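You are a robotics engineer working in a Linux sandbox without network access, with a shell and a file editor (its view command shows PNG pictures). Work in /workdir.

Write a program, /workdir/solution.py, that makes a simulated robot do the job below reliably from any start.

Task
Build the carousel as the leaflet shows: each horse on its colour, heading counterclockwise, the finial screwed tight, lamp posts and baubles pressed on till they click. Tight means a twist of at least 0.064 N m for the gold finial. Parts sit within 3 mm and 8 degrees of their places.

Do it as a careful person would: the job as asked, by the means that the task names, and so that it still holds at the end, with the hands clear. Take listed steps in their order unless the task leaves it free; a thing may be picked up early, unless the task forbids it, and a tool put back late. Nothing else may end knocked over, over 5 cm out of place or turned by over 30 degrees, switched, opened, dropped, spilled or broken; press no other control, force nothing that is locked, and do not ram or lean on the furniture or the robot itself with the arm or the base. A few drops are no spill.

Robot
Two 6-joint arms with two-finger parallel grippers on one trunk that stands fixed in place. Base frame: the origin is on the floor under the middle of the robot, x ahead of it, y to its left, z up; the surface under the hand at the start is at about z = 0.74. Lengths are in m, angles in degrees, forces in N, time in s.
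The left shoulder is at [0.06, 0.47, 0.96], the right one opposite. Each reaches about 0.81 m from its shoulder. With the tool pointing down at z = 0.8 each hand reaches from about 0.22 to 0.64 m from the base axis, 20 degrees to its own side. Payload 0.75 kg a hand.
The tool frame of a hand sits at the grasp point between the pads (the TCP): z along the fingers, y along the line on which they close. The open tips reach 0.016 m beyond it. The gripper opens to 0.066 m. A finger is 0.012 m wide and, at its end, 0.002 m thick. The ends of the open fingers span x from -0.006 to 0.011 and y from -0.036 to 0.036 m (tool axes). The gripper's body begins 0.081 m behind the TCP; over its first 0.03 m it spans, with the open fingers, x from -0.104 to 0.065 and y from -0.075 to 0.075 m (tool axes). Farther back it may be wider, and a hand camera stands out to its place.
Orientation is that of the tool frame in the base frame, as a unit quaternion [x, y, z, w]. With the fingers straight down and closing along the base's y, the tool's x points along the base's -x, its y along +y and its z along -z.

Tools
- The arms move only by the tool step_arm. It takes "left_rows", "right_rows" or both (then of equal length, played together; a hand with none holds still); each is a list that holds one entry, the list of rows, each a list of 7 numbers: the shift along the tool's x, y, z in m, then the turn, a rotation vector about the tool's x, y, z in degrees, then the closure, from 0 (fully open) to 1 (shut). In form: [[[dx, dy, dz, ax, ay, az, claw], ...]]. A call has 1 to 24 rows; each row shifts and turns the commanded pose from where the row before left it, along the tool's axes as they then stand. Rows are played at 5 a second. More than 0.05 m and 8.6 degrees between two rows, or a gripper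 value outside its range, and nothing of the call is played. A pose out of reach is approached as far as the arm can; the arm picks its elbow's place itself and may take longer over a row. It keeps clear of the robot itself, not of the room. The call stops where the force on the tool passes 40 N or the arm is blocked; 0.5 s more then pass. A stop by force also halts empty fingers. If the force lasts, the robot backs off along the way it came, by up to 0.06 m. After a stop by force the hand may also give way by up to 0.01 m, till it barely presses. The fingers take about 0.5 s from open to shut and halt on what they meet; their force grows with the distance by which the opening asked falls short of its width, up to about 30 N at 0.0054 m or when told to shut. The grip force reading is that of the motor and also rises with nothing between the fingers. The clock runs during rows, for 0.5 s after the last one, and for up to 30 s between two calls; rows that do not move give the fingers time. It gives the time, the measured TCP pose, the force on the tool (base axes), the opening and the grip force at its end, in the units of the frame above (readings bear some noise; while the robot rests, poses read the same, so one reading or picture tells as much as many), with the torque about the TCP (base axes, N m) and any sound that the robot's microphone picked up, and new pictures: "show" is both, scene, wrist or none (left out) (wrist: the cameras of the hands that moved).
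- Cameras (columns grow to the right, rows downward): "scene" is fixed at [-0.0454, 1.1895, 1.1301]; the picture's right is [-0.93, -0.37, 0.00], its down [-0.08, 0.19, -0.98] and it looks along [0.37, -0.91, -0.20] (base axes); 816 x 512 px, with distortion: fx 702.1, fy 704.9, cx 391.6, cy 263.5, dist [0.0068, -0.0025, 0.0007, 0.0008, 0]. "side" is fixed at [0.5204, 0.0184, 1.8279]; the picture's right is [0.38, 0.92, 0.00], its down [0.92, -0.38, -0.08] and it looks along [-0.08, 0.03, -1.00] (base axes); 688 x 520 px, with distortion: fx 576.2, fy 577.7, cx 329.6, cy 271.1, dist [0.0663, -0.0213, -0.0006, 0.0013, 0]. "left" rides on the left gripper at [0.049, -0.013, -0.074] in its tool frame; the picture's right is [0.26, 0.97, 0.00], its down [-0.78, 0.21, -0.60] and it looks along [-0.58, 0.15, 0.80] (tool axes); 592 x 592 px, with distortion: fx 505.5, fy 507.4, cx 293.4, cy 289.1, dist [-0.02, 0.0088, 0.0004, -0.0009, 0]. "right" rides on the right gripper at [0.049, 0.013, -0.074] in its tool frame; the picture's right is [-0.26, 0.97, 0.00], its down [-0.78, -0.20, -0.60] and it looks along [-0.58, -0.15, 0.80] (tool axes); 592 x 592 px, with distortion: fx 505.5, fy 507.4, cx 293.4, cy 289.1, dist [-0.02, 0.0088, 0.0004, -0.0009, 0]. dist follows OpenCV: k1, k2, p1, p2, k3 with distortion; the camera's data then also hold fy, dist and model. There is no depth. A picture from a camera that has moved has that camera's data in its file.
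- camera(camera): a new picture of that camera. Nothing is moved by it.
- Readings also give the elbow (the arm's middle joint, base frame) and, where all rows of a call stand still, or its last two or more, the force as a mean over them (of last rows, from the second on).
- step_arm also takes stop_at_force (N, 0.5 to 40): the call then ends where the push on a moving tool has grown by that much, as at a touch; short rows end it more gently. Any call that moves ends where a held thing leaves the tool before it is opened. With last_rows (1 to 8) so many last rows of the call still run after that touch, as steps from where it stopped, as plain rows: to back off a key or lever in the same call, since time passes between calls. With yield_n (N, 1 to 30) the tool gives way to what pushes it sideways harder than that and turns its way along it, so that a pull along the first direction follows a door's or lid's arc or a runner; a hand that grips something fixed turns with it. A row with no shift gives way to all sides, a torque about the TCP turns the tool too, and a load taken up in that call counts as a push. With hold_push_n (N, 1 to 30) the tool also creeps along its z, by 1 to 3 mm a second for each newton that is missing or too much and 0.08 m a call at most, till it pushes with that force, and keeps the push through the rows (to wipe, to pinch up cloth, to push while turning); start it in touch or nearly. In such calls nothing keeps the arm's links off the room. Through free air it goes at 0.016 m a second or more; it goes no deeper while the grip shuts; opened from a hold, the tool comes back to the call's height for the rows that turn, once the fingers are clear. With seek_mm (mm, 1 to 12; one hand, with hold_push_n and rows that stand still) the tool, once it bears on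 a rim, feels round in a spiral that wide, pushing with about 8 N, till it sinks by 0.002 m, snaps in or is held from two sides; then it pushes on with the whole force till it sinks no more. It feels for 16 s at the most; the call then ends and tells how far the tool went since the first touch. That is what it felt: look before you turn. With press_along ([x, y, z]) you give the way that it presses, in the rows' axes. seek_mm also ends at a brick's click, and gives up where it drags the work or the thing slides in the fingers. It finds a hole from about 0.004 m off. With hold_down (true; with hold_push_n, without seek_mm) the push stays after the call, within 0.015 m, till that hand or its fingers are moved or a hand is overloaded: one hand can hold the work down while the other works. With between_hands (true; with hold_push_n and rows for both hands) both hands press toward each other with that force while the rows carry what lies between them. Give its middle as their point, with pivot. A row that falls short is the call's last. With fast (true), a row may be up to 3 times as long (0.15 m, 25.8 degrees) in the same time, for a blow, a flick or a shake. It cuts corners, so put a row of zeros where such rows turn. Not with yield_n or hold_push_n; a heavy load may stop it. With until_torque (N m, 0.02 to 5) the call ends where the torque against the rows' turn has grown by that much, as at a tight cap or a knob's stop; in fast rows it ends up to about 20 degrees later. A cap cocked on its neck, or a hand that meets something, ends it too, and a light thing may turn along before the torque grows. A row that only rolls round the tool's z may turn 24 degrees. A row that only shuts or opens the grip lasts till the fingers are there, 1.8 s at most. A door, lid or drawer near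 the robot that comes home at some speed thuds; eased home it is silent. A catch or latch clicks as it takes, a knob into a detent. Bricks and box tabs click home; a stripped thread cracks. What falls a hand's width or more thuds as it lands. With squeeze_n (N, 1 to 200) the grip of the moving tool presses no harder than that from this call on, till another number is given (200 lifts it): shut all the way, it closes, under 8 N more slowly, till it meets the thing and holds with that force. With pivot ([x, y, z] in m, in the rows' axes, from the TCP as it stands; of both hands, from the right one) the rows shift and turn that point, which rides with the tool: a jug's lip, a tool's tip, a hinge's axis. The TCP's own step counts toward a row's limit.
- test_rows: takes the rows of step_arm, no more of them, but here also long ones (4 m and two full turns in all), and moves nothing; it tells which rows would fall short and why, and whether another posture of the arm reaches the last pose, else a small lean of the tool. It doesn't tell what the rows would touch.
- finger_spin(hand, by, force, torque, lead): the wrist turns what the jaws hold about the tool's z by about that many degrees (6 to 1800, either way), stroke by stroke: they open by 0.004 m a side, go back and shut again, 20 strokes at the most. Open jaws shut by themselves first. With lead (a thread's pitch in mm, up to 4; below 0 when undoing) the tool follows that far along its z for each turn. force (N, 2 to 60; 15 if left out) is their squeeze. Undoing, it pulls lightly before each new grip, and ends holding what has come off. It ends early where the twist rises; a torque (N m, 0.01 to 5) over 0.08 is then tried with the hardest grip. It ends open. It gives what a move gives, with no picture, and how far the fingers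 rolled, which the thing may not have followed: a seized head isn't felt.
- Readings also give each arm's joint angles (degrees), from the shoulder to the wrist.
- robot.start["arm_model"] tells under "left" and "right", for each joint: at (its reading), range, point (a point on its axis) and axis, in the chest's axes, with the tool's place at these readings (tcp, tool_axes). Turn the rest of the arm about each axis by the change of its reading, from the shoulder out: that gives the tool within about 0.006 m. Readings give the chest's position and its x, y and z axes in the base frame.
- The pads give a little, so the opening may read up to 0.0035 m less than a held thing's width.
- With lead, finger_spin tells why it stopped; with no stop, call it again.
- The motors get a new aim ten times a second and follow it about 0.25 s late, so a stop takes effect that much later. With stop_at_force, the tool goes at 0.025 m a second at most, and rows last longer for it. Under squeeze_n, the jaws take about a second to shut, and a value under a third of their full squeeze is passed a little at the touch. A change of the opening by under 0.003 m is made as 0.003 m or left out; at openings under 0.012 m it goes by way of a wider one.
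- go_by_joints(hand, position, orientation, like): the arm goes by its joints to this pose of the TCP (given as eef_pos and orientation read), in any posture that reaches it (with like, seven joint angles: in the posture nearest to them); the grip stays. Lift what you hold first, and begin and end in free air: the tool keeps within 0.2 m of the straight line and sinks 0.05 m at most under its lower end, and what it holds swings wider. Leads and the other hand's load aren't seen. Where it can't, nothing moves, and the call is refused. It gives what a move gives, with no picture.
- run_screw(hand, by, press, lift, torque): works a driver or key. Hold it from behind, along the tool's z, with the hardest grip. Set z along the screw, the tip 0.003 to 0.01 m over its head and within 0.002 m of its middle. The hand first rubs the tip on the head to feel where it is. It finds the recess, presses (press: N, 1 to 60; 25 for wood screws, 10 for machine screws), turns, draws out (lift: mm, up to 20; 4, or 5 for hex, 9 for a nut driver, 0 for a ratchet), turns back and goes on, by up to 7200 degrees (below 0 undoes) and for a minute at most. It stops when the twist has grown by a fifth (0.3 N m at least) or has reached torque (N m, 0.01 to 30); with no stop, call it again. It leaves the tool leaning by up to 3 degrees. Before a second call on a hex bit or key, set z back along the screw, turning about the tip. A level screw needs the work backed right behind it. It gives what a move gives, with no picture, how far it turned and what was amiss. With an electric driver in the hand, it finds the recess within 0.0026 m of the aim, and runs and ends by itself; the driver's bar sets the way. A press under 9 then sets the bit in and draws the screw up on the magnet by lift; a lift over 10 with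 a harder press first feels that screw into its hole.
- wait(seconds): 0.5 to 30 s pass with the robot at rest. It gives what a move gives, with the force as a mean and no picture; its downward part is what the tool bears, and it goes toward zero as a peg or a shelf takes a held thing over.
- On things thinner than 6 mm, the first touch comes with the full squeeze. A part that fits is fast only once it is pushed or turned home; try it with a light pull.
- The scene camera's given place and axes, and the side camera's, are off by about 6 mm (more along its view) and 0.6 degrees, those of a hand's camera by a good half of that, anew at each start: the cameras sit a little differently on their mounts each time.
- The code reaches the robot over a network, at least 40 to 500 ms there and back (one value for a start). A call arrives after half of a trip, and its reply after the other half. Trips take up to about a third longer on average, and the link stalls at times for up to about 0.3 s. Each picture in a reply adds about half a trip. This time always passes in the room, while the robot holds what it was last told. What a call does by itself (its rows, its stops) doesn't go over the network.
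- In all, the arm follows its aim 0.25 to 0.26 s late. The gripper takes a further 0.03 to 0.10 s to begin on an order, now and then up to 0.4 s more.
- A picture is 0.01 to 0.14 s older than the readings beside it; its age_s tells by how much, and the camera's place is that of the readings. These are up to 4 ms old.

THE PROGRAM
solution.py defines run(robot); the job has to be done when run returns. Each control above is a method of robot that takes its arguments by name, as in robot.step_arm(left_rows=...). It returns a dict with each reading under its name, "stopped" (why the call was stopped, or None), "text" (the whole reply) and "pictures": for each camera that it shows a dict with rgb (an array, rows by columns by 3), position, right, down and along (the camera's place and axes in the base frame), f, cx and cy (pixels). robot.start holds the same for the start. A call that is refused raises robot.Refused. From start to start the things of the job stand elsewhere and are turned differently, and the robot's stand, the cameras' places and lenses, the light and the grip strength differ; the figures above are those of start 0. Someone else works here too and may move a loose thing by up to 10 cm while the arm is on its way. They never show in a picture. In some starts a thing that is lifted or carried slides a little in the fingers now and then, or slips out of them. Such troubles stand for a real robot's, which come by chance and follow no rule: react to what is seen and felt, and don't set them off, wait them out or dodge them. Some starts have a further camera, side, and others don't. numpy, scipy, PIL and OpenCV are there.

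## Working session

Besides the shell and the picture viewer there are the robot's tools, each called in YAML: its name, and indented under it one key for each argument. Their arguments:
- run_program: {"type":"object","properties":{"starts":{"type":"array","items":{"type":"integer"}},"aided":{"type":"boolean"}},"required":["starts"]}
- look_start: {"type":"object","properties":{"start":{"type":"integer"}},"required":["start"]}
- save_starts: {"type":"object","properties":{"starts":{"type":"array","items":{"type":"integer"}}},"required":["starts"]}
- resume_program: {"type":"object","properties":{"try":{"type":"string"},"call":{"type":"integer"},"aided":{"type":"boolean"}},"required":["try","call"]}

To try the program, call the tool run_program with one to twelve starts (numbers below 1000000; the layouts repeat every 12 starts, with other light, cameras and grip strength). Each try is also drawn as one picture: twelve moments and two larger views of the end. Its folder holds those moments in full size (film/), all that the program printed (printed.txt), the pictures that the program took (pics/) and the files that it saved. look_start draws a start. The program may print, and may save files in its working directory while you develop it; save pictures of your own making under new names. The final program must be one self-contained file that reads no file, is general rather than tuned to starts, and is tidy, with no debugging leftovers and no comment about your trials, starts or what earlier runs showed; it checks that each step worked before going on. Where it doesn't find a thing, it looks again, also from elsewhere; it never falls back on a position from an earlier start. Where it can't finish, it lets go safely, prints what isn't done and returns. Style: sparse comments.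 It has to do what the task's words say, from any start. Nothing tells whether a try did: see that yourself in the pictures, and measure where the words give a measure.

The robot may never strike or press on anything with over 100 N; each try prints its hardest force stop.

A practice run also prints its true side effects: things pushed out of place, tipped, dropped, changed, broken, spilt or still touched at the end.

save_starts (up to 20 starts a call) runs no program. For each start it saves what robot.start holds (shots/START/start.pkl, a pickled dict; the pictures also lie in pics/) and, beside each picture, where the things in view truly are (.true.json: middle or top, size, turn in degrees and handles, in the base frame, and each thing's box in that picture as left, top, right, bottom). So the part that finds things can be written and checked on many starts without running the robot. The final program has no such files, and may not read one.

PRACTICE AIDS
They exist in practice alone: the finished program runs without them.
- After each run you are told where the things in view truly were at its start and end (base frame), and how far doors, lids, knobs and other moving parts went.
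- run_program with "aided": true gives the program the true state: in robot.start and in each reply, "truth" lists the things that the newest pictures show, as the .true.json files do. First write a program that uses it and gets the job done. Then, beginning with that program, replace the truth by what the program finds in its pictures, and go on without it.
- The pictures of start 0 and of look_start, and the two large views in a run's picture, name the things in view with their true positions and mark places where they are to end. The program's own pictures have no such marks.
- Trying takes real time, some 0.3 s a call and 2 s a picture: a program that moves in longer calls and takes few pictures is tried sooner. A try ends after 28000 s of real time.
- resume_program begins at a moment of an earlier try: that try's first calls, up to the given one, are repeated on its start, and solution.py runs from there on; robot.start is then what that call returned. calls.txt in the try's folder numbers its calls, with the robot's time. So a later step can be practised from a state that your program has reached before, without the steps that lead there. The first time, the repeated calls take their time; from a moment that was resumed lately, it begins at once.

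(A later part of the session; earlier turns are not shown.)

```bash
cd /workdir; cat src/10_core.py src/40_arm.py
```

```text
"""Builds the toy carousel with both arms.

All poses are 4x4 matrices in the deck frame: origin in the middle of the carousel's deck, z up,
x toward the wind-up key. A part's own frame has its origin under its foot and z along its axis.
"""
import itertools
import re
from contextlib import suppress

import cv2
import numpy as np
from scipy.sparse.csgraph import dijkstra
from scipy.spatial import ConvexHull, cKDTree
from scipy.spatial.transform import Rotation

DEG = np.pi / 180
MM = 1e-3
X, Y, Z = 0, 1, 2
DOWN = np.array([0, 0, -1.0])
LOOSE, HELD, MISSING, FITTED = range(4)
RANDOM = np.random.default_rng(1)
norm = np.linalg.norm
inv = np.linalg.inv


class Trouble(Exception):
    """A step did not work out; it may be tried again."""


class NoWay(Trouble):
    """An arm cannot get to a posture."""


# ---------------------------------------------------------------- geometry

def turn(axis, angle):
    angle = np.asarray(angle, float)
    m = np.tile(np.eye(4), angle.shape + (1, 1))
    i, j = (axis + 1) % 3, (axis + 2) % 3
    m[..., i, i] = m[..., j, j] = np.cos(angle)
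    m[..., j, i] = np.sin(angle)
    m[..., i, j] = -np.sin(angle)
    return m


def shift(x=0.0, y=0.0, z=0.0):
    p = np.stack(np.broadcast_arrays(x, y, z), -1)
    m = np.tile(np.eye(4), p.shape[:-1] + (1, 1))
    m[..., :3, 3] = p
    return m


def raised(pose, height):
    return shift(z=height) @ pose


def upright(pose):
    return shift(*pose[:3, 3]) @ turn(Z, np.arctan2(pose[1, 0], pose[0, 0]))


def frame(rotation, position):
    m = shift(*position)
    m[:3, :3] = rotation
    return m


def twist(v):
    """The pose of a shift v[:3] and a rotation vector v[3:]."""
    return frame(Rotation.from_rotvec(v[3:]).as_matrix(), v[:3])


def untwist(m):
    return np.r_[m[:3, 3], Rotation.from_matrix(m[:3, :3]).as_rotvec()]


def nudged(m, v):
    """The pose m shifted by v[:3] and turned about its own origin by v[3:], both in outer axes."""
    return frame(Rotation.from_rotvec(v[3:]).as_matrix() @ m[:3, :3], m[:3, 3] + v[:3])


def gap(a, b):
    """The nudge that takes pose a to pose b."""
    rotation = Rotation.from_matrix(b[..., :3, :3] @ np.swapaxes(a[..., :3, :3], -1, -2))
    return np.concatenate([b[..., :3, 3] - a[..., :3, 3], rotation.as_rotvec()], -1)


def apply(m, points):
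    return np.asarray(points) @ np.swapaxes(m[..., :3, :3], -1, -2) + m[..., None, :3, 3]


def unit(v):
    return v / (norm(v, axis=-1, keepdims=True) + 1e-12)


def wrap(angle, period=2 * np.pi):
    return (angle + period / 2) % period - period / 2


def between(a, b):
    """The shortest rotation vector that takes direction a to direction b."""
    axis = np.cross(a, b)
    return unit(axis) * np.arctan2(norm(axis), np.dot(a, b))


def bell(offsets, spread):
    return np.exp(-0.5 * (offsets ** 2).sum(-1) / spread ** 2)


def combos(*ranges):
    return np.array(list(itertools.product(*ranges)), float).T


# ---------------------------------------------------------------- arms

UPPER_ARM, FOREARM, HAND = np.array([0.06, 0, 0.3]), 0.3, 0.1997
JOINT_LOW = np.array([-175, -104, 2, -175, -105, -175]) * DEG
JOINT_HIGH = np.array([175, 73, 178, 175, 126, 175]) * DEG
FULL_OPENING, PAD_END, PAD_HALF = 66 * MM, np.array([2.5, 0, 16]) * MM, 6 * MM
FRICTION = np.array([0.26, 0.85, 0.42, 0.15, 0.18, 0.3]) * DEG
COMPLIANCE = np.array([0.38, 0.29, 0.25, 0.5, 0.34, 1.75]) * DEG
JITTER = np.array([0.08, 0.2, 0.25, 0.3, 0.25, 0.3]) * DEG
RUNWAY, RUNWAY_TILTS = 9 * MM, combos(*[(-2, -1, 0, 1, 2)] * 3).T * DEG
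SHOULDER, JOINT_WEIGHTS = np.eye(6)[1], np.array([1, 1, 0.8, 0.35, 0.35, 0.2])
PARKED = np.array([0, -17, 110, 0, 85, 0]) * DEG
WORKPLACE = shift(0.52, 0, 0.79)
# Spread of the joint zeros, of the camera on its bracket and of the shoulder's place beside the deck.
ERROR_SPREAD = np.r_[[2.5 * DEG] * 6, [3.5 * MM] * 3, [0.4 * DEG] * 3, 0.05, 0.05, 0.012, 0.7 * DEG, 0.7 * DEG, 3 * DEG]
READING_SPREAD = np.r_[[0.15 * MM] * 3, [0.045 * DEG] * 3]


def links(q):
    """Frames of the upper arm, the forearm and the tool, seen from the shoulder."""
    q = np.moveaxis(q, -1, 0)
    upper = turn(Z, q[0]) @ turn(Y, q[1])
    fore = upper @ shift(*UPPER_ARM) @ turn(Y, q[2])
    return upper, fore, fore @ shift(z=FOREARM) @ turn(Z, q[3]) @ turn(Y, q[4]) @ turn(Z, q[5]) @ shift(z=HAND)


def angles(tool, near=None):
    """The joint angles of tool poses seen from the shoulder, with the wrist posture nearest to `near`."""
    wrist = tool[..., :3, 3] - HAND * tool[..., :3, 2]
    span, upper = norm(wrist, axis=-1), norm(UPPER_ARM)
    waist = np.arctan2(wrist[..., 1], wrist[..., 0])
    slope = np.arccos(wrist[..., 2] / span)
    lift = slope - np.arccos(np.clip((upper ** 2 + span ** 2 - FOREARM ** 2) / (2 * upper * span), -1, 1))
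    droop = slope + np.arccos(np.clip((FOREARM ** 2 + span ** 2 - upper ** 2) / (2 * FOREARM * span), -1, 1))
    lift = lift - np.arctan2(UPPER_ARM[0], UPPER_ARM[2])
    rest = turn(Y, -droop) @ turn(Z, -waist) @ tool
    q = np.stack([waist, lift, droop - lift, np.arctan2(rest[..., 1, 2], rest[..., 0, 2]),
                  np.arccos(np.clip(rest[..., 2, 2], -1, 1)), np.arctan2(rest[..., 2, 1], -rest[..., 2, 0])], -1)
    flipped = wrap(q * (1, 1, 1, 1, -1, 1) + (0, 0, 0, np.pi, 0, np.pi))
    if near is None:
        flip = np.abs(q[..., 3]) > 110 * DEG
    else:
        flip = np.abs(wrap(flipped - near)).sum(-1) < np.abs(wrap(q - near)).sum(-1)
    return np.where(flip[..., None], flipped, q)


def sag(q):
    """How far the soft joints hang beyond their command under the arm's own weight."""
    upper, fore, tool = links(q)
    hand = 0.1 * tool[..., :3, 2] - 0.03 * tool[..., :3, 0]
    outward = np.stack([np.cos(q[..., 0]), np.sin(q[..., 0]), 0 * q[..., 0]], -1)
    elbow, forearm, reach = ((v * outward).sum(-1) for v in (fore[..., :3, 3], FOREARM * fore[..., :3, 2], hand))
    moment = np.cross(hand, (0, 0, -1))
    pitch = (fore @ turn(Z, q[..., 3]))[..., :3, 1]
    return DEG * np.stack([0 * elbow, 3.8 * elbow + 1.5 * forearm + 0.5 * reach, 1.9 * forearm + 1.5 * reach,
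                           4 * (moment * fore[..., :3, 2]).sum(-1), 2.5 * (moment * pitch).sum(-1),
                           5 * (moment * tool[..., :3, 2]).sum(-1)], -1)


def jacobian(q, point):
    """Shift and turn of a point on the tool (in tool axes) per radian of each joint."""
    poses = links(q + 1e-6 * np.eye(7, 6, -1))[2] @ shift(*point)
    return np.array([gap(poses[0], pose) for pose in poses[1:]]).T / 1e-6


def joint_room(q):
    return np.minimum(q - JOINT_LOW, JOINT_HIGH - q).min(-1)


def strain(q):
    """A cost for awkward postures, infinite where the arm cannot work."""
    room, bend, pitch = joint_room(q) / DEG, q[..., 2] / DEG, np.abs(q[..., 4]) / DEG
    cost = sum(most * np.clip((soft - value) / (soft - hard), 0, None) ** 2 + np.where(value < hard, np.inf, 0)
               for value, hard, soft, most in ((room, 5, 14, 1), (bend, 29, 52, 1.5), (pitch, 13, 40, 3)))
    return cost + np.where(np.abs(q[..., 0]) > 100 * DEG, np.inf, 0)


class Arm:
    """One arm: its calibration against the deck and its moves. Joint angles q are as read."""

    def __init__(self, robot, side):
        self.robot, self.side = robot, side
        sign = 1 if side == "right" else -1
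        self.signs = np.array([sign, 1, 1, sign, 1, sign])
        self.shoulder = shift(*np.add(robot.start["chest position"], robot.start["arm_model"][side]["point"][1]))
        self.whites, self.sounds, self.mishaps = [], [], []
        self.note(robot.start)
        self.aim, self.bias, self.claw = self.q - sag(self.q), np.zeros(6), 0.0
        self.command = links(self.aim)[2]
        self.bracket = inv(self.shoulder @ links(self.q)[2]) @ View(robot.start["pictures"][side]).read
        self.stand = inv(WORKPLACE) @ self.shoulder
        self.errors, self.sightings = np.zeros(18), []
        self.part = self.hold = self.run = None

    def note(self, reply):
        def read(name):
            return np.array(reply[f"{self.side}_{name}"], float)

        tool = frame(Rotation.from_quat(read("orientation")).as_matrix(), read("eef_pos"))
        self.q = angles(inv(self.shoulder) @ tool, np.delete(read("joint angles"), 2) * DEG * self.signs)
        self.wrench, self.opening = np.r_[read("contact_force"), read("moment")], float(read("opening"))
        self.reply = reply
        self.sounds += [str(reply["heard"])] if reply.get("heard") else []

    @property
    def base(self):
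        return self.stand @ twist(self.errors[12:])

    @property
    def mount(self):
        return self.bracket @ twist(self.errors[6:12])

    def tool(self, q=None):
        return self.base @ links((self.q if q is None else q) + self.errors[:6])[2]

    def held(self):
        return self.tool() @ self.hold

    def joints(self, tool, near=None):
        return angles(inv(self.base) @ tool, near) - self.errors[:6]

    def cost(self, q):
        """A cost for awkward postures and for those near one that has failed."""
        return strain(q + self.errors[:6]) + sum(3 * bell((q - bad) * JOINT_WEIGHTS, 8 * DEG) for bad in self.mishaps)

    def cameras(self, q, errors):
        return self.stand @ twist(errors[12:]) @ links(q + errors[:6])[2] @ self.bracket @ twist(errors[6:12])

    def calibrate(self, q, camera, firmness):
        """Takes in one more measured camera pose and fits the arm's errors to all of them."""
        spread = inv(firmness) + np.diag(READING_SPREAD ** 2)
        self.sightings.append((q, camera, np.linalg.cholesky(inv(spread)).T))
        qs, cameras, weights = (np.array(v) for v in zip(*self.sightings))

        def misses(errors):
            return (weights @ gap(cameras, self.cameras(qs, errors))[..., None])[..., 0]

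        trust = np.ones(len(qs))
        for _ in range(5):
            now = misses(self.errors)
            slopes = np.stack([misses(self.errors + step) - now for step in 1e-5 * np.diag(ERROR_SPREAD)], -1) / 1e-5
            slopes, now = (slopes * trust[:, None, None]).reshape(-1, 18), (now * trust[:, None]).ravel()
            self.errors = self.errors - ERROR_SPREAD * np.linalg.solve(
                slopes.T @ slopes + np.eye(18), slopes.T @ now + self.errors / ERROR_SPREAD)
            trust = 1 / np.sqrt(1 + (misses(self.errors) ** 2).sum(1) / 40)
        return norm(misses(self.errors)[-1])

    def swing(self, q):
        """Goes by the joints, straight to this posture; False if the robot refuses."""
        aim = q - sag(q) + FRICTION * np.clip((q - self.q) / FRICTION, -1, 1)
        tool = self.shoulder @ links(aim)[2]
        try:
            self.note(self.robot.go_by_joints(hand=self.side, position=tool[:3, 3].tolist(),
                                              orientation=Rotation.from_matrix(tool[:3, :3]).as_quat().tolist(),
                                              like=np.insert(aim * self.signs / DEG, 2, 0).tolist()))
        except self.robot.Refused:
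            return False
        self.aim, self.command, self.bias = aim, links(aim)[2], np.zeros(6)
        self.take_stock()
        return True

    def take_stock(self):
        """Raises Trouble if the last move lost the part or was stopped."""
        stop, part = self.reply["stopped"], self.part
        if stop:
            self.aim, self.command = self.q, links(self.q)[2]
        if part and (self.opening < MM or "left the tool" in str(stop)):
            self.release(self.held(), MISSING)
            raise Trouble(f"the {part.kind.name} slipped out of the hand")
        if stop:
            self.mishaps.append(self.q)
            raise Trouble(f"the {self.side} arm was stopped")

    def release(self, pose, state):
        self.part.pose, self.part.state = pose, state
        self.part = self.hold = None

    def play(self, aims, opening=None, **options):
        """Plays these commanded postures, one a row."""
        if opening is not None:
            self.claw = float(np.clip(1 - opening / FULL_OPENING, 0, 1))
        path = [self.aim]
        for aim in aims:
            if np.abs(aim - path[-1]).max() > 60 * DEG:
                raise Trouble(f"the {self.side} arm cannot follow that path")
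            for pieces in itertools.count(1):
                postures = np.linspace(path[-1], aim, pieces + 1)
                steps = gap(links(postures[:-1])[2], links(postures[1:])[2])
                if (norm(steps.reshape(-1, 2, 3), axis=2) < (0.045, 8.3 * DEG)).all():
                    break
            path += list(postures[1:])
        for first in range(1, len(path), 24):
            rows = []
            for self.aim in path[first:first + 24]:
                step = untwist(inv(self.command) @ links(self.aim)[2])
                shifted, turned = step[:3].round(4), (step[3:] / DEG).round(2)
                self.command = self.command @ twist(np.r_[shifted, turned * DEG])
                rows.append([*shifted.tolist(), *turned.tolist(), self.claw])
            self.note(self.robot.step_arm(**{f"{self.side}_rows": [rows]}, **options))
            cut_short = re.search(r"out of reach.*?row (\d+)", self.reply["text"])
            if cut_short:
                self.aim = np.mean(path[:first + int(cut_short[1])][-2:], 0)
                self.command = links(self.aim)[2]
                self.mishaps.append(self.q)
            self.take_stock()
            if cut_short:
                break

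    def rest(self, rows=1, opening=None, **options):
        self.play([self.aim] * rows, opening, **options)

    def course(self, tools, pace):
        """Commands that take the tool straight through these poses, allowing for sag and friction."""
        aims, start, q = [], self.tool(), self.q
        drag = np.clip((self.aim - self.bias - q + sag(q)) / FRICTION, -1, 1)
        for tool in tools:
            step = gap(start, tool)
            count = int(max(norm(step[:3]) / pace, norm(step[3:]) / (7.7 * DEG))) + 1
            for share in np.arange(1, count + 1) / count:
                before, q = q, self.joints(nudged(start, step * share), q)
                drag = np.clip(drag + (q - before) / (0.06 * DEG), -1, 1)
                aims.append(q - sag(q) + FRICTION * drag + self.bias)
            start = tool
        return aims

    def glide(self, *tools, pace=0.02, **options):
        self.play(self.course(tools, pace), **options)

    def slacken(self, **options):
        """Takes all push off the tool."""
        self.play([self.q - sag(self.q)], **options)

    def motions(self, point):
        """How a point of the tool moves per radian of each joint."""
        return self.base[:3, :3] @ jacobian(self.q + self.errors[:6], point)[:3]

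    def give(self, force, point):
        """The change of command that makes a point of the tool push with this force."""
        return COMPLIANCE * (force @ self.motions(point))

    def land(self, tool, **options):
        """Rises and comes down on this pose with every joint sliding, so that friction acts alike each time."""
        q, drag = self.joints(tool, self.q), FRICTION * np.sign(self.run)
        here, there = self.q - sag(self.q) - drag, q - sag(q) + self.bias
        top = there - drag - 2 * self.run
        end = there + drag
        self.play([here, here - self.run / 2, top, top, end - 1.5 * self.run, end - self.run, end, end], **options)

    def confirm(self, tool, slack):
        """Raises Trouble unless the fingertips have got this near to a pose."""
        if norm(apply(self.tool() - tool, [PAD_END])) > slack:
            self.mishaps.append(self.joints(tool, self.q))
            raise Trouble(f"the {self.side} hand falls short")

    def poise(self, tool, point, tolerance, tries=4):
        """Lands on a pose in free air till a point of the tool is near enough, learning how far the joints fall short."""
        q, place = self.joints(tool, self.q), tool @ shift(*point)
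        tops = [nudged(place, np.r_[0, 0, RUNWAY, tilt]) for tilt in RUNWAY_TILTS]
        runs = q - self.joints(np.array(tops) @ shift(*-point), q)
        merits = (np.abs(runs) / JITTER).min(1) - np.abs(runs).max(1) // (8 * DEG)
        self.run = runs[(merits + np.minimum(joint_room(q - 2 * runs) / DEG - 3, 0)).argmax()]
        for attempt in range(tries):
            self.land(tool)
            self.confirm(tool, 13 * MM)
            self.bias = self.bias + (q - self.q) / (1.2 + attempt)
            if norm(apply(self.tool(), [point])[0] - place[:3, 3]) < tolerance:
                break

    def lift(self, height, pace=0.02):
        """Goes straight up, drawing in where the arm would be stretched too far, or else by the shoulder alone."""
        tool = raised(self.tool(), height)
        inward = unit(np.r_[(self.base - tool)[:2, 3], 0])
        tools = shift(*np.outer(inward, np.arange(0, height, 3 * MM))) @ tool
        aims = self.course([tools[np.argmax(self.joints(tools, self.q)[:, 2] + self.errors[2] > 22 * DEG)]], pace)
        if np.abs(np.diff([self.aim, *aims], axis=0)).max() > 30 * DEG or joint_room(aims[-1]) < 0:
            aims = [self.aim - SHOULDER * (2 * height + 2 * FRICTION)]
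        self.play(aims)

    def locate(self, view):
        """Gives a view of this arm its camera's pose and the fingers that stand in it."""
        tool = self.tool(view.q)
        view.pose = tool @ self.mount
        view.screens = [(FINGER, tool @ shift(y=view.opening / 2)), (FINGER_MATE, tool @ shift(y=-view.opening / 2))]

    def look(self):
        self.rest(show="wrist")
        view = View(self.reply["pictures"][self.side])
        view.arm, view.q, view.opening = self, self.q, self.opening
        self.locate(view)
        white = view.white_point()
        if white is not None and self.part is None:
            self.whites.append(white)
        view.classify(np.median(self.whites or [(4.9, 4.85, 4.8)], 0))
        return view
```

```bash
cd /workdir; cat src/62_parts.py src/80_hands.py
```

```text
# ---------------------------------------------------------------- finding the parts

class Kind:
    """A sort of part. `period` is the turn about its axis after which it is the same (0: round), `rests` are the
    tilts at which it stands or lies, `mouth` is how deep it goes into or onto its place, `grip` is the height and
    width of the piece that the fingers take, and `pinches` are height, width, least and greatest skew of the odd
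    grips that do for moving it."""

    def __init__(self, name, shape, colour, period, rests, mouth, grip, pinches=()):
        self.name, self.shape, self.colour = name, shape, colour
        self.period, self.rests, self.mouth = period * DEG, np.array(rests) * DEG, mouth * MM
        self.grip_height, self.width = np.array(grip) * MM
        self.pinches = np.reshape(pinches, (-1, 4)) * (MM, MM, DEG, DEG)


POST = Kind("lamp post", post_shape(), GOLD, 0, (0, 90, 90, 90, 70, 110), 5.3, (34, 13.4),
            [(4, 13.6, 0, 25), (32, 13.4, 0, 25), (38, 13.4, 0, 25), (23, 46, 78, 90)])
BAUBLE = Kind("bauble", bauble_shape(), PURPLE, 0, (0, 83, 83, 83, 50, 130), 4.8, (12.5, 16),
              [(14.3, 16.3, 0, 30), (14.3, 16.3, 30, 90)])
FINIAL = Kind("finial", finial_shape(), GOLD, 0, (0, 86, 86, 108), 2, (8, 24), [(6, 24, 0, 25), (22, 15.6, 0, 30)])
LOWER = Kind("lower column", column_shape(TEAL), TEAL, 90, (0, 90, 90, 180), 10, (43, 34), [(30, 34, 0, 15), (17, 34, 0, 15)])
UPPER = Kind("upper column", column_shape(WHITE), WHITE, 90, (0, 90), 10, (43, 34), [(30, 34, 0, 15)])
CANOPY = Kind("canopy", canopy_shape(), PINK, 90, (0, 0, 8), 54, (38, 30))
HORSES = [Kind(f"{name} horse", horse_shape(colour), colour, 360, (0, 90), 10, (81, 4))
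          for name, colour in zip(("purple", "white", "pink", "teal"), PATCHES)]
HORSE_RESTS = np.array([(0, 0), (0, 180), (90, 90), (90, -90), (90, 180), (73, 0)]) * DEG
COLUMNS = LOWER, UPPER
SEARCH_ORDER = [CANOPY, HORSES[0], HORSES[2], HORSES[3], LOWER, UPPER, HORSES[1], BAUBLE, FINIAL, POST]
SEARCH_AREA = np.dstack([FLOOR_PLAN, ground(FLOOR_PLAN)])[1::3, 1::3]


def facing(period, pose, goal):
    """The goal, turned about its axis by whole periods (0: by any angle) to be nearest to this attitude."""
    angle = np.arctan2(*(inv(goal) @ pose)[1::-1, 0])
    return goal @ turn(Z, period * round(angle / period) if period else angle)


def socketed(poses):
    return (norm(poses[..., None, :2, 3] - TRAY_SOCKETS, axis=-1).min(-1) < 8 * MM) & (poses[..., 2, 2] > 0.99)


def dropped(shape, poses):
    """The poses lowered or raised till the shape touches the ground or the floor of a socket."""
    points = apply(poses, shape.tips)
    return shift(z=(ground(points) - points[..., 2]).max(1) - SOCKET_DEPTH * socketed(poses)) @ poses


def likeness(shape, poses, views, count=90):
    """For each pose, how well the pictures show the shape's colours there and not beside it; 1 at best."""
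    owner = shape.owner[:count]
    points, colours = apply(poses, shape.points[:count]), shape.colours[owner]
    normals = shape.normals[owner] @ np.swapaxes(poses[:, :3, :3], 1, 2)
    agreed, seen = np.zeros((2, 2, len(poses)))
    for view in views:
        facing = (unit(view.pose[:3, 3] - points) * normals).sum(-1)
        pixels = view.project(np.array([points, points + 3 * MM * normals]))
        weight = np.clip([3 * facing, 1.6 - 4 * np.abs(facing)], 0, 1) * view.shows(pixels) * (colours < OTHER)
        agreed, seen = agreed + (view.share(pixels, colours) * weight).sum(2), seen + weight.sum(2)
    inside, beside = agreed / (seen + 0.02 * len(owner) * (1 + len(views)))
    return inside - 0.6 * beside


def best_views(point, views, count):
    """The nearest views that show this point."""
    showing = [v for v in views if v.shows(v.project(point + 0.008 * np.eye(4, 3, -1))).any()]
    return sorted(showing, key=lambda v: norm(v.pose[:3, 3] - point))[:count]


def poll(points, views, colours):
    """The share of the views that show one of these colours at each point."""
    votes, voters = 0, 0.4
    for view in views:
        pixels = view.project(points)
        shown = view.shows(pixels) & (unit(view.pose[:3, 3] - points)[..., 2] > 0.35)
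        votes, voters = votes + sum(view.share(pixels, colour) for colour in colours) * shown, voters + shown
    return np.float32(votes / voters)


def disc_mask(radius):
    return cv2.getStructuringElement(cv2.MORPH_ELLIPSE, (2 * radius + 1,) * 2)


def colour_spots(colour, views, area, count):
    """Places above these cells of the search area where the views agree on a colour; white counts only near gold."""
    points = SEARCH_AREA[area] + np.array([7, 17, 30, 46])[:, None, None] * (0, 0, MM)
    votes = np.zeros((len(points), *area.shape), np.float32)
    votes[:, area] = np.maximum(poll(points, views, [colour]) - 0.5 * poll(points, views, [WOOD, GREY]), 0)
    if colour == WHITE:
        gold = np.zeros_like(votes[0])
        gold[area] = poll(points, views, [GOLD]).max(0)
        votes *= np.minimum(cv2.dilate(gold, disc_mask(6)) / 0.4, 1)
    votes = np.array([cv2.GaussianBlur(layer, (0, 0), 0.6) for layer in votes])
    top = votes.max(0)
    peaks = (top >= cv2.dilate(top, disc_mask(3))) & (top > 0.12) & area
    return points[votes.argmax(0)[peaks], np.flatnonzero(peaks[area])][np.argsort(-top[peaks])[:count]]


def guess_poses(kind, spot, views, count=400):
    """Resting poses of a part about this spot that look most like the pictures, and the best likeness."""
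    shape = kind.shape
    spins, tilts = RANDOM.uniform(0, 2 * np.pi, (2, count)), RANDOM.choice(kind.rests, count)
    if kind in HORSES:
        tilts, spins[1] = RANDOM.choice(HORSE_RESTS, count).T
    poses = turn(Z, spins[0]) @ turn(Y, tilts) @ turn(Z, spins[1])
    anchors = RANDOM.choice(shape.points[shape.colours[shape.owner] == kind.colour], (count, 2)).mean(1)
    poses[:, :3, 3] = spot - apply(poses, anchors[:, None])[:, 0]
    poses = dropped(shape, poses)
    scores = likeness(shape, poses, views, 50)
    return poses[np.argsort(-scores)[:32]], scores.max()


def climb(shape, poses, views):
    """Slides and turns each pose on the ground toward more likeness, keeping fewer and fewer of them."""
    for size, keep in ((1, 24), (0.8, 16), (0.7, 10), (0.5, 6), (0.35, 4), (0.25, 3)):
        steps = size * RANDOM.normal(0, 1, (3, len(poses), 200 // len(poses)))
        steps[:, :, 0] = 0
        middles = apply(poses, shape.middle[None])
        tries = shift(*steps[:2] * (2.5 * MM + shape.radius / 25)) @ shift(*middles.T).swapaxes(0, 1) @ turn(
            Z, steps[2] * 7 * MM / shape.radius) @ shift(*-middles.T).swapaxes(0, 1) @ poses[:, None]
        tries = dropped(shape, tries.reshape(-1, 4, 4))
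        scores = likeness(shape, tries, views).reshape(len(poses), -1)
        best = np.argsort(-scores.max(1))[:keep]
        poses = tries.reshape(len(poses), -1, 4, 4)[best, scores[best].argmax(1)]
    return poses, scores[best].max(1)


def anchored(kind, start, spread=(5, 5, 5, 10, 10, 10), axes=None):
    """A prior for fit_shape that holds a part near the pose `start`, with this spread in mm and degrees
    along and about the frame `axes`, or about the part's middle."""
    middle = shift(*kind.shape.middle)
    axes = shift(*(start @ middle)[:3, 3]) if axes is None else axes
    spread = np.array(spread) * np.repeat([MM, DEG], 3)

    def prior(pose):
        lever = np.eye(6)
        lever[:3, 3:] = np.cross(axes[:3, 3] - (pose @ middle)[:3, 3], np.eye(3))
        root = np.kron(np.eye(2), axes[:3, :3].T) @ lever / spread[:, None]
        stiffness = root.T @ root
        if not kind.period:
            stiffness[3:, 3:] += 1e6 * np.outer(pose[:3, 2], pose[:3, 2])
        return stiffness, gap(pose @ middle, start @ middle)
    return prior


def best_fit(fits):
    return max(fits, key=lambda fit: fit[1])


def search(kind, views, things, wanted, area, on_deck):
    """Poses of up to so many parts of a kind, in views that are covered by the things known so far."""
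    found, guesses, shape = [], [], kind.shape
    for spot in colour_spots(kind.colour, views, area, 10 + 3 * wanted):
        near = best_views(spot, views, 5)
        if near:
            guesses.append((*guess_poses(kind, spot, near, 1500 if kind in HORSES else 400), near))
    guesses.sort(key=lambda guess: -guess[1])
    fits = []
    for poses, _, near in guesses[:5 + 2 * wanted]:
        poses, scores = climb(shape, poses, near)
        if scores[0] > 0.2:
            starts = [poses[0], *(p for p in poses[1:] if norm(p[:3, 2] - poses[0][:3, 2]) > 0.4)]
            fits += [refine(kind, right_way_round(kind, start, near), near, things)
                     for start in starts + look_alikes(kind, poses[0])]
    for pose, quality in sorted(fits, key=lambda fit: -fit[1]):
        good = quality > 0.55 and pose[2, 3] > TRAY_Z / 2 if on_deck else quality > 0.35
        if len(found) < wanted and good and not any(overlap(shape, pose, shape, other) for other in found):
            found.append(pose)
    return found


def look_alikes(kind, pose):
    """Poses that are easily taken for this one."""
    if kind in (BAUBLE, FINIAL):
        bulk = np.array([0, 0, 11 * MM if kind is BAUBLE else 7 * MM])
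        turns = np.r_[[np.eye(4)], turn(Z, np.arange(0, 360, 45) * DEG) @ turn(Y, kind.rests[1])]
        return list(dropped(kind.shape, shift(*apply(pose, [bulk])[0]) @ turns @ shift(*-bulk)))
    if kind is POST and abs(pose[2, 2]) < 0.85 or kind in HORSES:
        middle = apply(pose, kind.shape.middle[None])[0]
        return [shift(*middle) @ turn(Z, np.pi) @ shift(*-middle) @ pose]
    if kind is UPPER and pose[2, 2] < 0.85:
        barrel = apply(pose, [BARREL.middle])[0]
        return list(shift(*barrel) @ turn(Z, np.array([-25, 25, 155, 180, 205]) * DEG) @ shift(*-barrel) @ pose)
    return [pose @ turn(Z, 45 * DEG)] if kind is CANOPY else []


def right_way_round(kind, pose, views):
    """A part's pose, end for end if it is the lower column and the views show its pale tenon at the other end."""
    def paleness(pose):
        points, total = apply(pose, np.c_[disc(4), [10] * 16] * MM), 0
        for view in views:
            pixels = view.project(points)
            weight = np.clip(unit(points - view.pose[:3, 3]) @ pose[:3, 2] - 0.15, 0, 0.5) * view.shows(pixels)
            total += weight @ (view.share(pixels, PALE) + view.share(pixels, WOOD) - 0.4)
        return total

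    other = pose @ shift(z=60 * MM) @ turn(X, np.pi)
    return dropped(kind.shape, other[None])[0] if kind is LOWER and paleness(other) > paleness(pose) + 0.3 else pose


def refine(kind, start, views, things, prior=None, reaches=(7, 4, 3, 2)):
    """Fits a part's edges; gives the pose and how good it is, from 0 to 1."""
    near = [(shape, pose) for shape, pose in things if norm(pose[:3, 3] - start[:3, 3]) < 0.3]
    pose, met, _, _ = fit_shape(kind.shape, start, views[:4], prior or anchored(kind, start), near, reaches)
    return pose, np.sqrt(met * max(likeness(kind.shape, pose[None], views, 300)[0], 0))


def squared(kind, pose, views, others, trust):
    """A column's pose, turned about its axis till its square ends lie on edges in the pictures.

    `trust` favours the turn that it has."""
    key = Shape([(corners, index % OTHER) for index, (corners, _) in enumerate(key_faces(kind.colour))])
    turns = np.arange(-45, 45)[:, None] * DEG
    poses = pose @ turn(Z, turns[:, 0])
    scores = np.zeros(len(poses))
    for view in views:
        shade = cv2.GaussianBlur(np.log(np.float32(view.rgb) + 20), (0, 0), 0.7)
        for index, turned in enumerate(poses):
            points, normals, _ = view.outline(key, turned, [(BARREL, pose), *others], 1.5)
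            if len(points):
                a, b = (cv2.remap(shade, np.float32(view.project(points) + k * normals)[None], None, cv2.INTER_LINEAR)[0]
                        for k in (-1, 1))
                scores[index] += (np.sqrt(norm(a - b, axis=1).clip(0, 0.4)) - 0.22).sum()
    return poses[np.argmax(cv2.GaussianBlur(scores[:, None], (0, 0), 1.2)[:, 0] * (1 + trust * bell(turns, 6 * DEG)))]


def overlap(shape, pose, other, other_pose):
    """Whether two shapes stand in the same place."""
    distances = cKDTree(apply(other_pose, other.points)).query(apply(pose, shape.points[:200]))[0]
    return (distances < 2.5 * MM).mean() > 0.2

# ---------------------------------------------------------------- picking up and putting down

HELD_SPREAD = 3, 0.5, 3, 3, 10, 3
PINCH = shift(PAD_END[0], 0, 10 * MM)


def clamped(shape, hold, opening):
    """A part's pose in the hand once the pads have centred it and set its axis square to them or along them."""
    axis, lengthwise = hold[:3, 2], abs(opening + MM - 2 * shape.middle[2]) < 3 * MM
    squaring = twist(np.r_[0, 0, 0, between(axis, axis * ((0, 1, 0) if lengthwise else (1, 0, 1)))])
    hold = PINCH @ squaring @ inv(PINCH) @ hold
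    return shift(y=-apply(hold, [shape.middle])[0, 1]) @ hold


class Hands(Bench):
    """Picks parts up, measures how they sit in the hand and puts them down."""

    def measure(self, part, pose, views, spread=(3, 3, 3, 5, 5, 5)):
        """Fits a part to close views, from about this pose; gives the pose and how good it is."""
        kind, things = part.kind, self.things(part)
        spread = (*spread[:5], 0.7) if kind in COLUMNS else spread
        starts = pose @ turn(Z, np.array([0, -6, 6] if kind is CANOPY else [0]) * DEG)
        return best_fit(refine(kind, start, views, things, anchored(kind, start, spread), (10, 6, 4, 3, 2, 2))
                        for start in starts)

    def square_up(self, column, pose, views, trust=0.15):
        """A column's pose with the turn of its square ends measured anew."""
        turned = squared(column.kind, pose, views, self.things(column), trust)
        return self.measure(column, turned, views, (1, 1, 1, 2, 2, 2))[0]

    def examine(self, column):
        """Finds out how the square ends of a loose column are turned."""
        if socketed(column.pose):
            column.pose = shift(*column.pose[:3, 3])
            return
        arm, end = self.nearer(column.middle), column.pose[:3, 3]
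        toward = unit(column.pose[:2, 2] + 0.3 * (end - arm.base[:3, 3])[:2])
        views = self.look_round(arm, [(end, 0.18, unit(turn(Z, side * 40 * DEG)[:3, :2] @ toward + 0.5 * DOWN), 0.02)
                                      for side in (-1, 1)])
        self.sight(column, views)
        column.pose = self.square_up(column, column.pose, views, 0)

    def go_over(self, arm, tool):
        """Takes a hand to a posture short of a grip from which its camera sees the part."""
        back, rise = combos(range(0, 70, 20), range(10, 120, 10)) * MM
        tools = raised(tool @ shift(z=-back), rise)
        q = arm.joints(tools, arm.joints(tool))
        aside = np.arccos(unit((inv(tools @ arm.mount) @ tool @ PINCH)[:, :3, 3])[:, 2])
        costs = 0.3 * np.minimum(arm.cost(q), 30) + 50 * (np.abs(back - 0.04) + rise) + 15 * np.maximum(aside - 22 * DEG, 0)
        free = self.terrain().passes(arm, q, 12 * MM) & (norm(arm.tool(q) - tools, axis=(1, 2)) < 0.02)
        try:
            self.move_to_best(arm, q[free], costs[free])
        except NoWay:
            arm.mishaps.append(arm.joints(tool))
            raise

    def grasp(self, arm, part, tool, opening):
        """Takes a part with this pose of the hand and lifts it; False if a close look shows that it lies otherwise."""
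        self.park(self.other(arm))
        self.open_wide(arm)
        self.go_over(arm, tool)
        known, middle = part.pose, shift(*part.shape.middle)
        self.sight(part, [arm.look()])
        if (norm(gap(known @ middle, part.pose @ middle).reshape(2, 3), axis=1) > (5 * MM, 10 * DEG)).any():
            return False
        tool = part.pose @ inv(known) @ tool
        above = max(arm.tool()[2, 3] - tool[2, 3], 0.02)
        arm.glide(raised(tool, above), raised(tool, 15 * MM), opening=opening)
        arm.poise(raised(tool, 5 * MM), PAD_END, 2 * MM, 2)
        arm.land(tool)
        arm.confirm(tool, 3 * MM)
        hold = inv(arm.tool()) @ part.pose
        arm.rest(5, 0)
        arm.part, arm.hold, part.state = part, clamped(part.shape, hold, arm.opening), HELD
        arm.lift(above)
        if part.kind not in HORSES:
            self.feel_hold(arm)
        elif arm.opening > 5 * MM:
            raise Trouble("the fingers have missed the horse's pole")
        return True

    def refit_hold(self, arm, views, fit):
        """Measures how the part sits in the hand, even if it has slid or swung there; False if it is not made out."""
        fits = [fit(arm.held())]
        if fits[0][1] < 0.6:
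            x, z, swing = RANDOM.normal(0, (5 * MM, 5 * MM, 25 * DEG), (1500, 3)).T
            poses = arm.tool() @ PINCH @ shift(x, 0, z) @ turn(Y, swing) @ inv(PINCH) @ arm.hold
            fits += [fit(pose) for pose in poses[np.argsort(-likeness(arm.part.shape, poses, views))[:3]]]
        pose, quality = best_fit([(fits[0][0], fits[0][1] + 0.03), *fits])
        if quality > 0.35:
            arm.hold = inv(arm.tool()) @ pose
        return quality > 0.35

    def feel_hold(self, arm):
        """Measures the hold with the hand's own camera."""
        view, kind = arm.look(), arm.part.kind
        view.cover([])
        self.refit_hold(arm, [view], lambda start: refine(
            kind, start, [view], [], anchored(kind, start, HELD_SPREAD, arm.tool() @ PINCH), (16, 10, 6, 4, 3)))

    def hover(self, arm, tool):
        """Brings a hand over this pose, as high as suits the arm."""
        self.park(self.other(arm))
        heights = np.linspace(HOVER, LINE_UP, 5)
        q = arm.joints(raised(tool, heights), arm.joints(tool))
        self.move(arm, q[np.argmin(np.minimum(arm.cost(q), 9) - 40 * heights)])

    def carry(self, arm, pose):
        """Brings the part in a hand over this pose. A horse swings easily about its thin pole and is measured there."""
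        self.hover(arm, pose @ inv(arm.hold))
        if arm.part.kind in HORSES:
            before = arm.hold
            self.feel_hold(arm)
            if norm(gap(before, arm.hold)[3:]) > 10 * DEG:
                raise Trouble(f"the {arm.part.kind.name} has swung in the fingers")

    def let_go(self, arm, pose, state):
        arm.slacken()
        width, terrain = max(arm.opening + MM, arm.part.kind.width), self.terrain()
        roomy = terrain.clears(raised(arm.tool(), 4 * MM)[None], width + FINGER_ROOM)[0]
        arm.release(pose, state)
        arm.rest(3, width + (FINGER_ROOM if roomy else RELEASE_ROOM))
        arm.lift(HOVER, pace=0.01)

    def put_down(self, arm, pose, state=LOOSE):
        self.carry(arm, pose)
        tool = pose @ inv(arm.hold)
        arm.poise(raised(tool, 7 * MM), PAD_END, 2 * MM, 2)
        arm.land(raised(tool, -3 * MM))
        arm.confirm(raised(tool, -MM), 10 * MM)
        self.let_go(arm, pose, state)

    def set_aside(self, arm):
        """Puts the part in this hand down in the open: at rest if that can be done, or else to be looked for."""
        part, terrain = arm.part, self.terrain()
        part.pose = arm.held()
        places = resting_places(part, self.arms, terrain)
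        cost, _, place = best_pose(arm, places, terrain, FINGER_ROOM, 2.0 * (part.kind is POST) * places[:, 2, 2])
        if np.isfinite(cost):
            return self.put_down(arm, place)
        attitudes = turn(Z, np.arange(0, 360, 30) * DEG)[:, None] @ [part.pose, turn(Y, np.pi) @ arm.hold]
        attitudes[..., :3, 3] = 0
        places = [shift(*spot) @ attitudes for spot in free_spots(part.shape.radius, self.arms, terrain)]
        places = dropped(part.shape, np.reshape(places, (-1, 4, 4)) @ shift(*-part.shape.middle))
        places = raised(places, np.array([[0], [5], [10]]) * MM).reshape(-1, 4, 4)
        cost, _, place = best_pose(arm, places, terrain, FINGER_ROOM, 300 * apply(places, [part.shape.middle])[:, 0, 2])
        if not np.isfinite(cost):
            raise Trouble(f"there is no place to put the {part.kind.name} down")
        self.put_down(arm, place, MISSING)
        self.find()

    def fetch(self, part, goals):
        """Ends with the part in a hand that can bring it to each of the goals; gives that arm."""
        for _ in range(7):
            terrain = self.terrain(part)
            route = Route(part, goals, self.arms, terrain)
            if part.state != LOOSE or not np.isfinite(route.cost):
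                raise Trouble(f"no hand can bring the {part.kind.name} to its place")
            if self.grasp(route.arm, part, route.tool, route.opening):
                rise = part.kind.mouth + LINE_UP
                direct = np.mean([best_pose(route.arm, goal[None], terrain, RELEASE_ROOM, rise=rise)[0] for goal in goals])
                onward, _, place = best_pose(route.arm, route.places, terrain, FINGER_ROOM, route.worth)
                if np.isfinite(direct) and direct < onward + 1:
                    return route.arm
                if np.isfinite(onward):
                    self.put_down(route.arm, place)
                else:
                    self.set_aside(route.arm)
        raise Trouble(f"the {part.kind.name} does not come into a useful grip")
```

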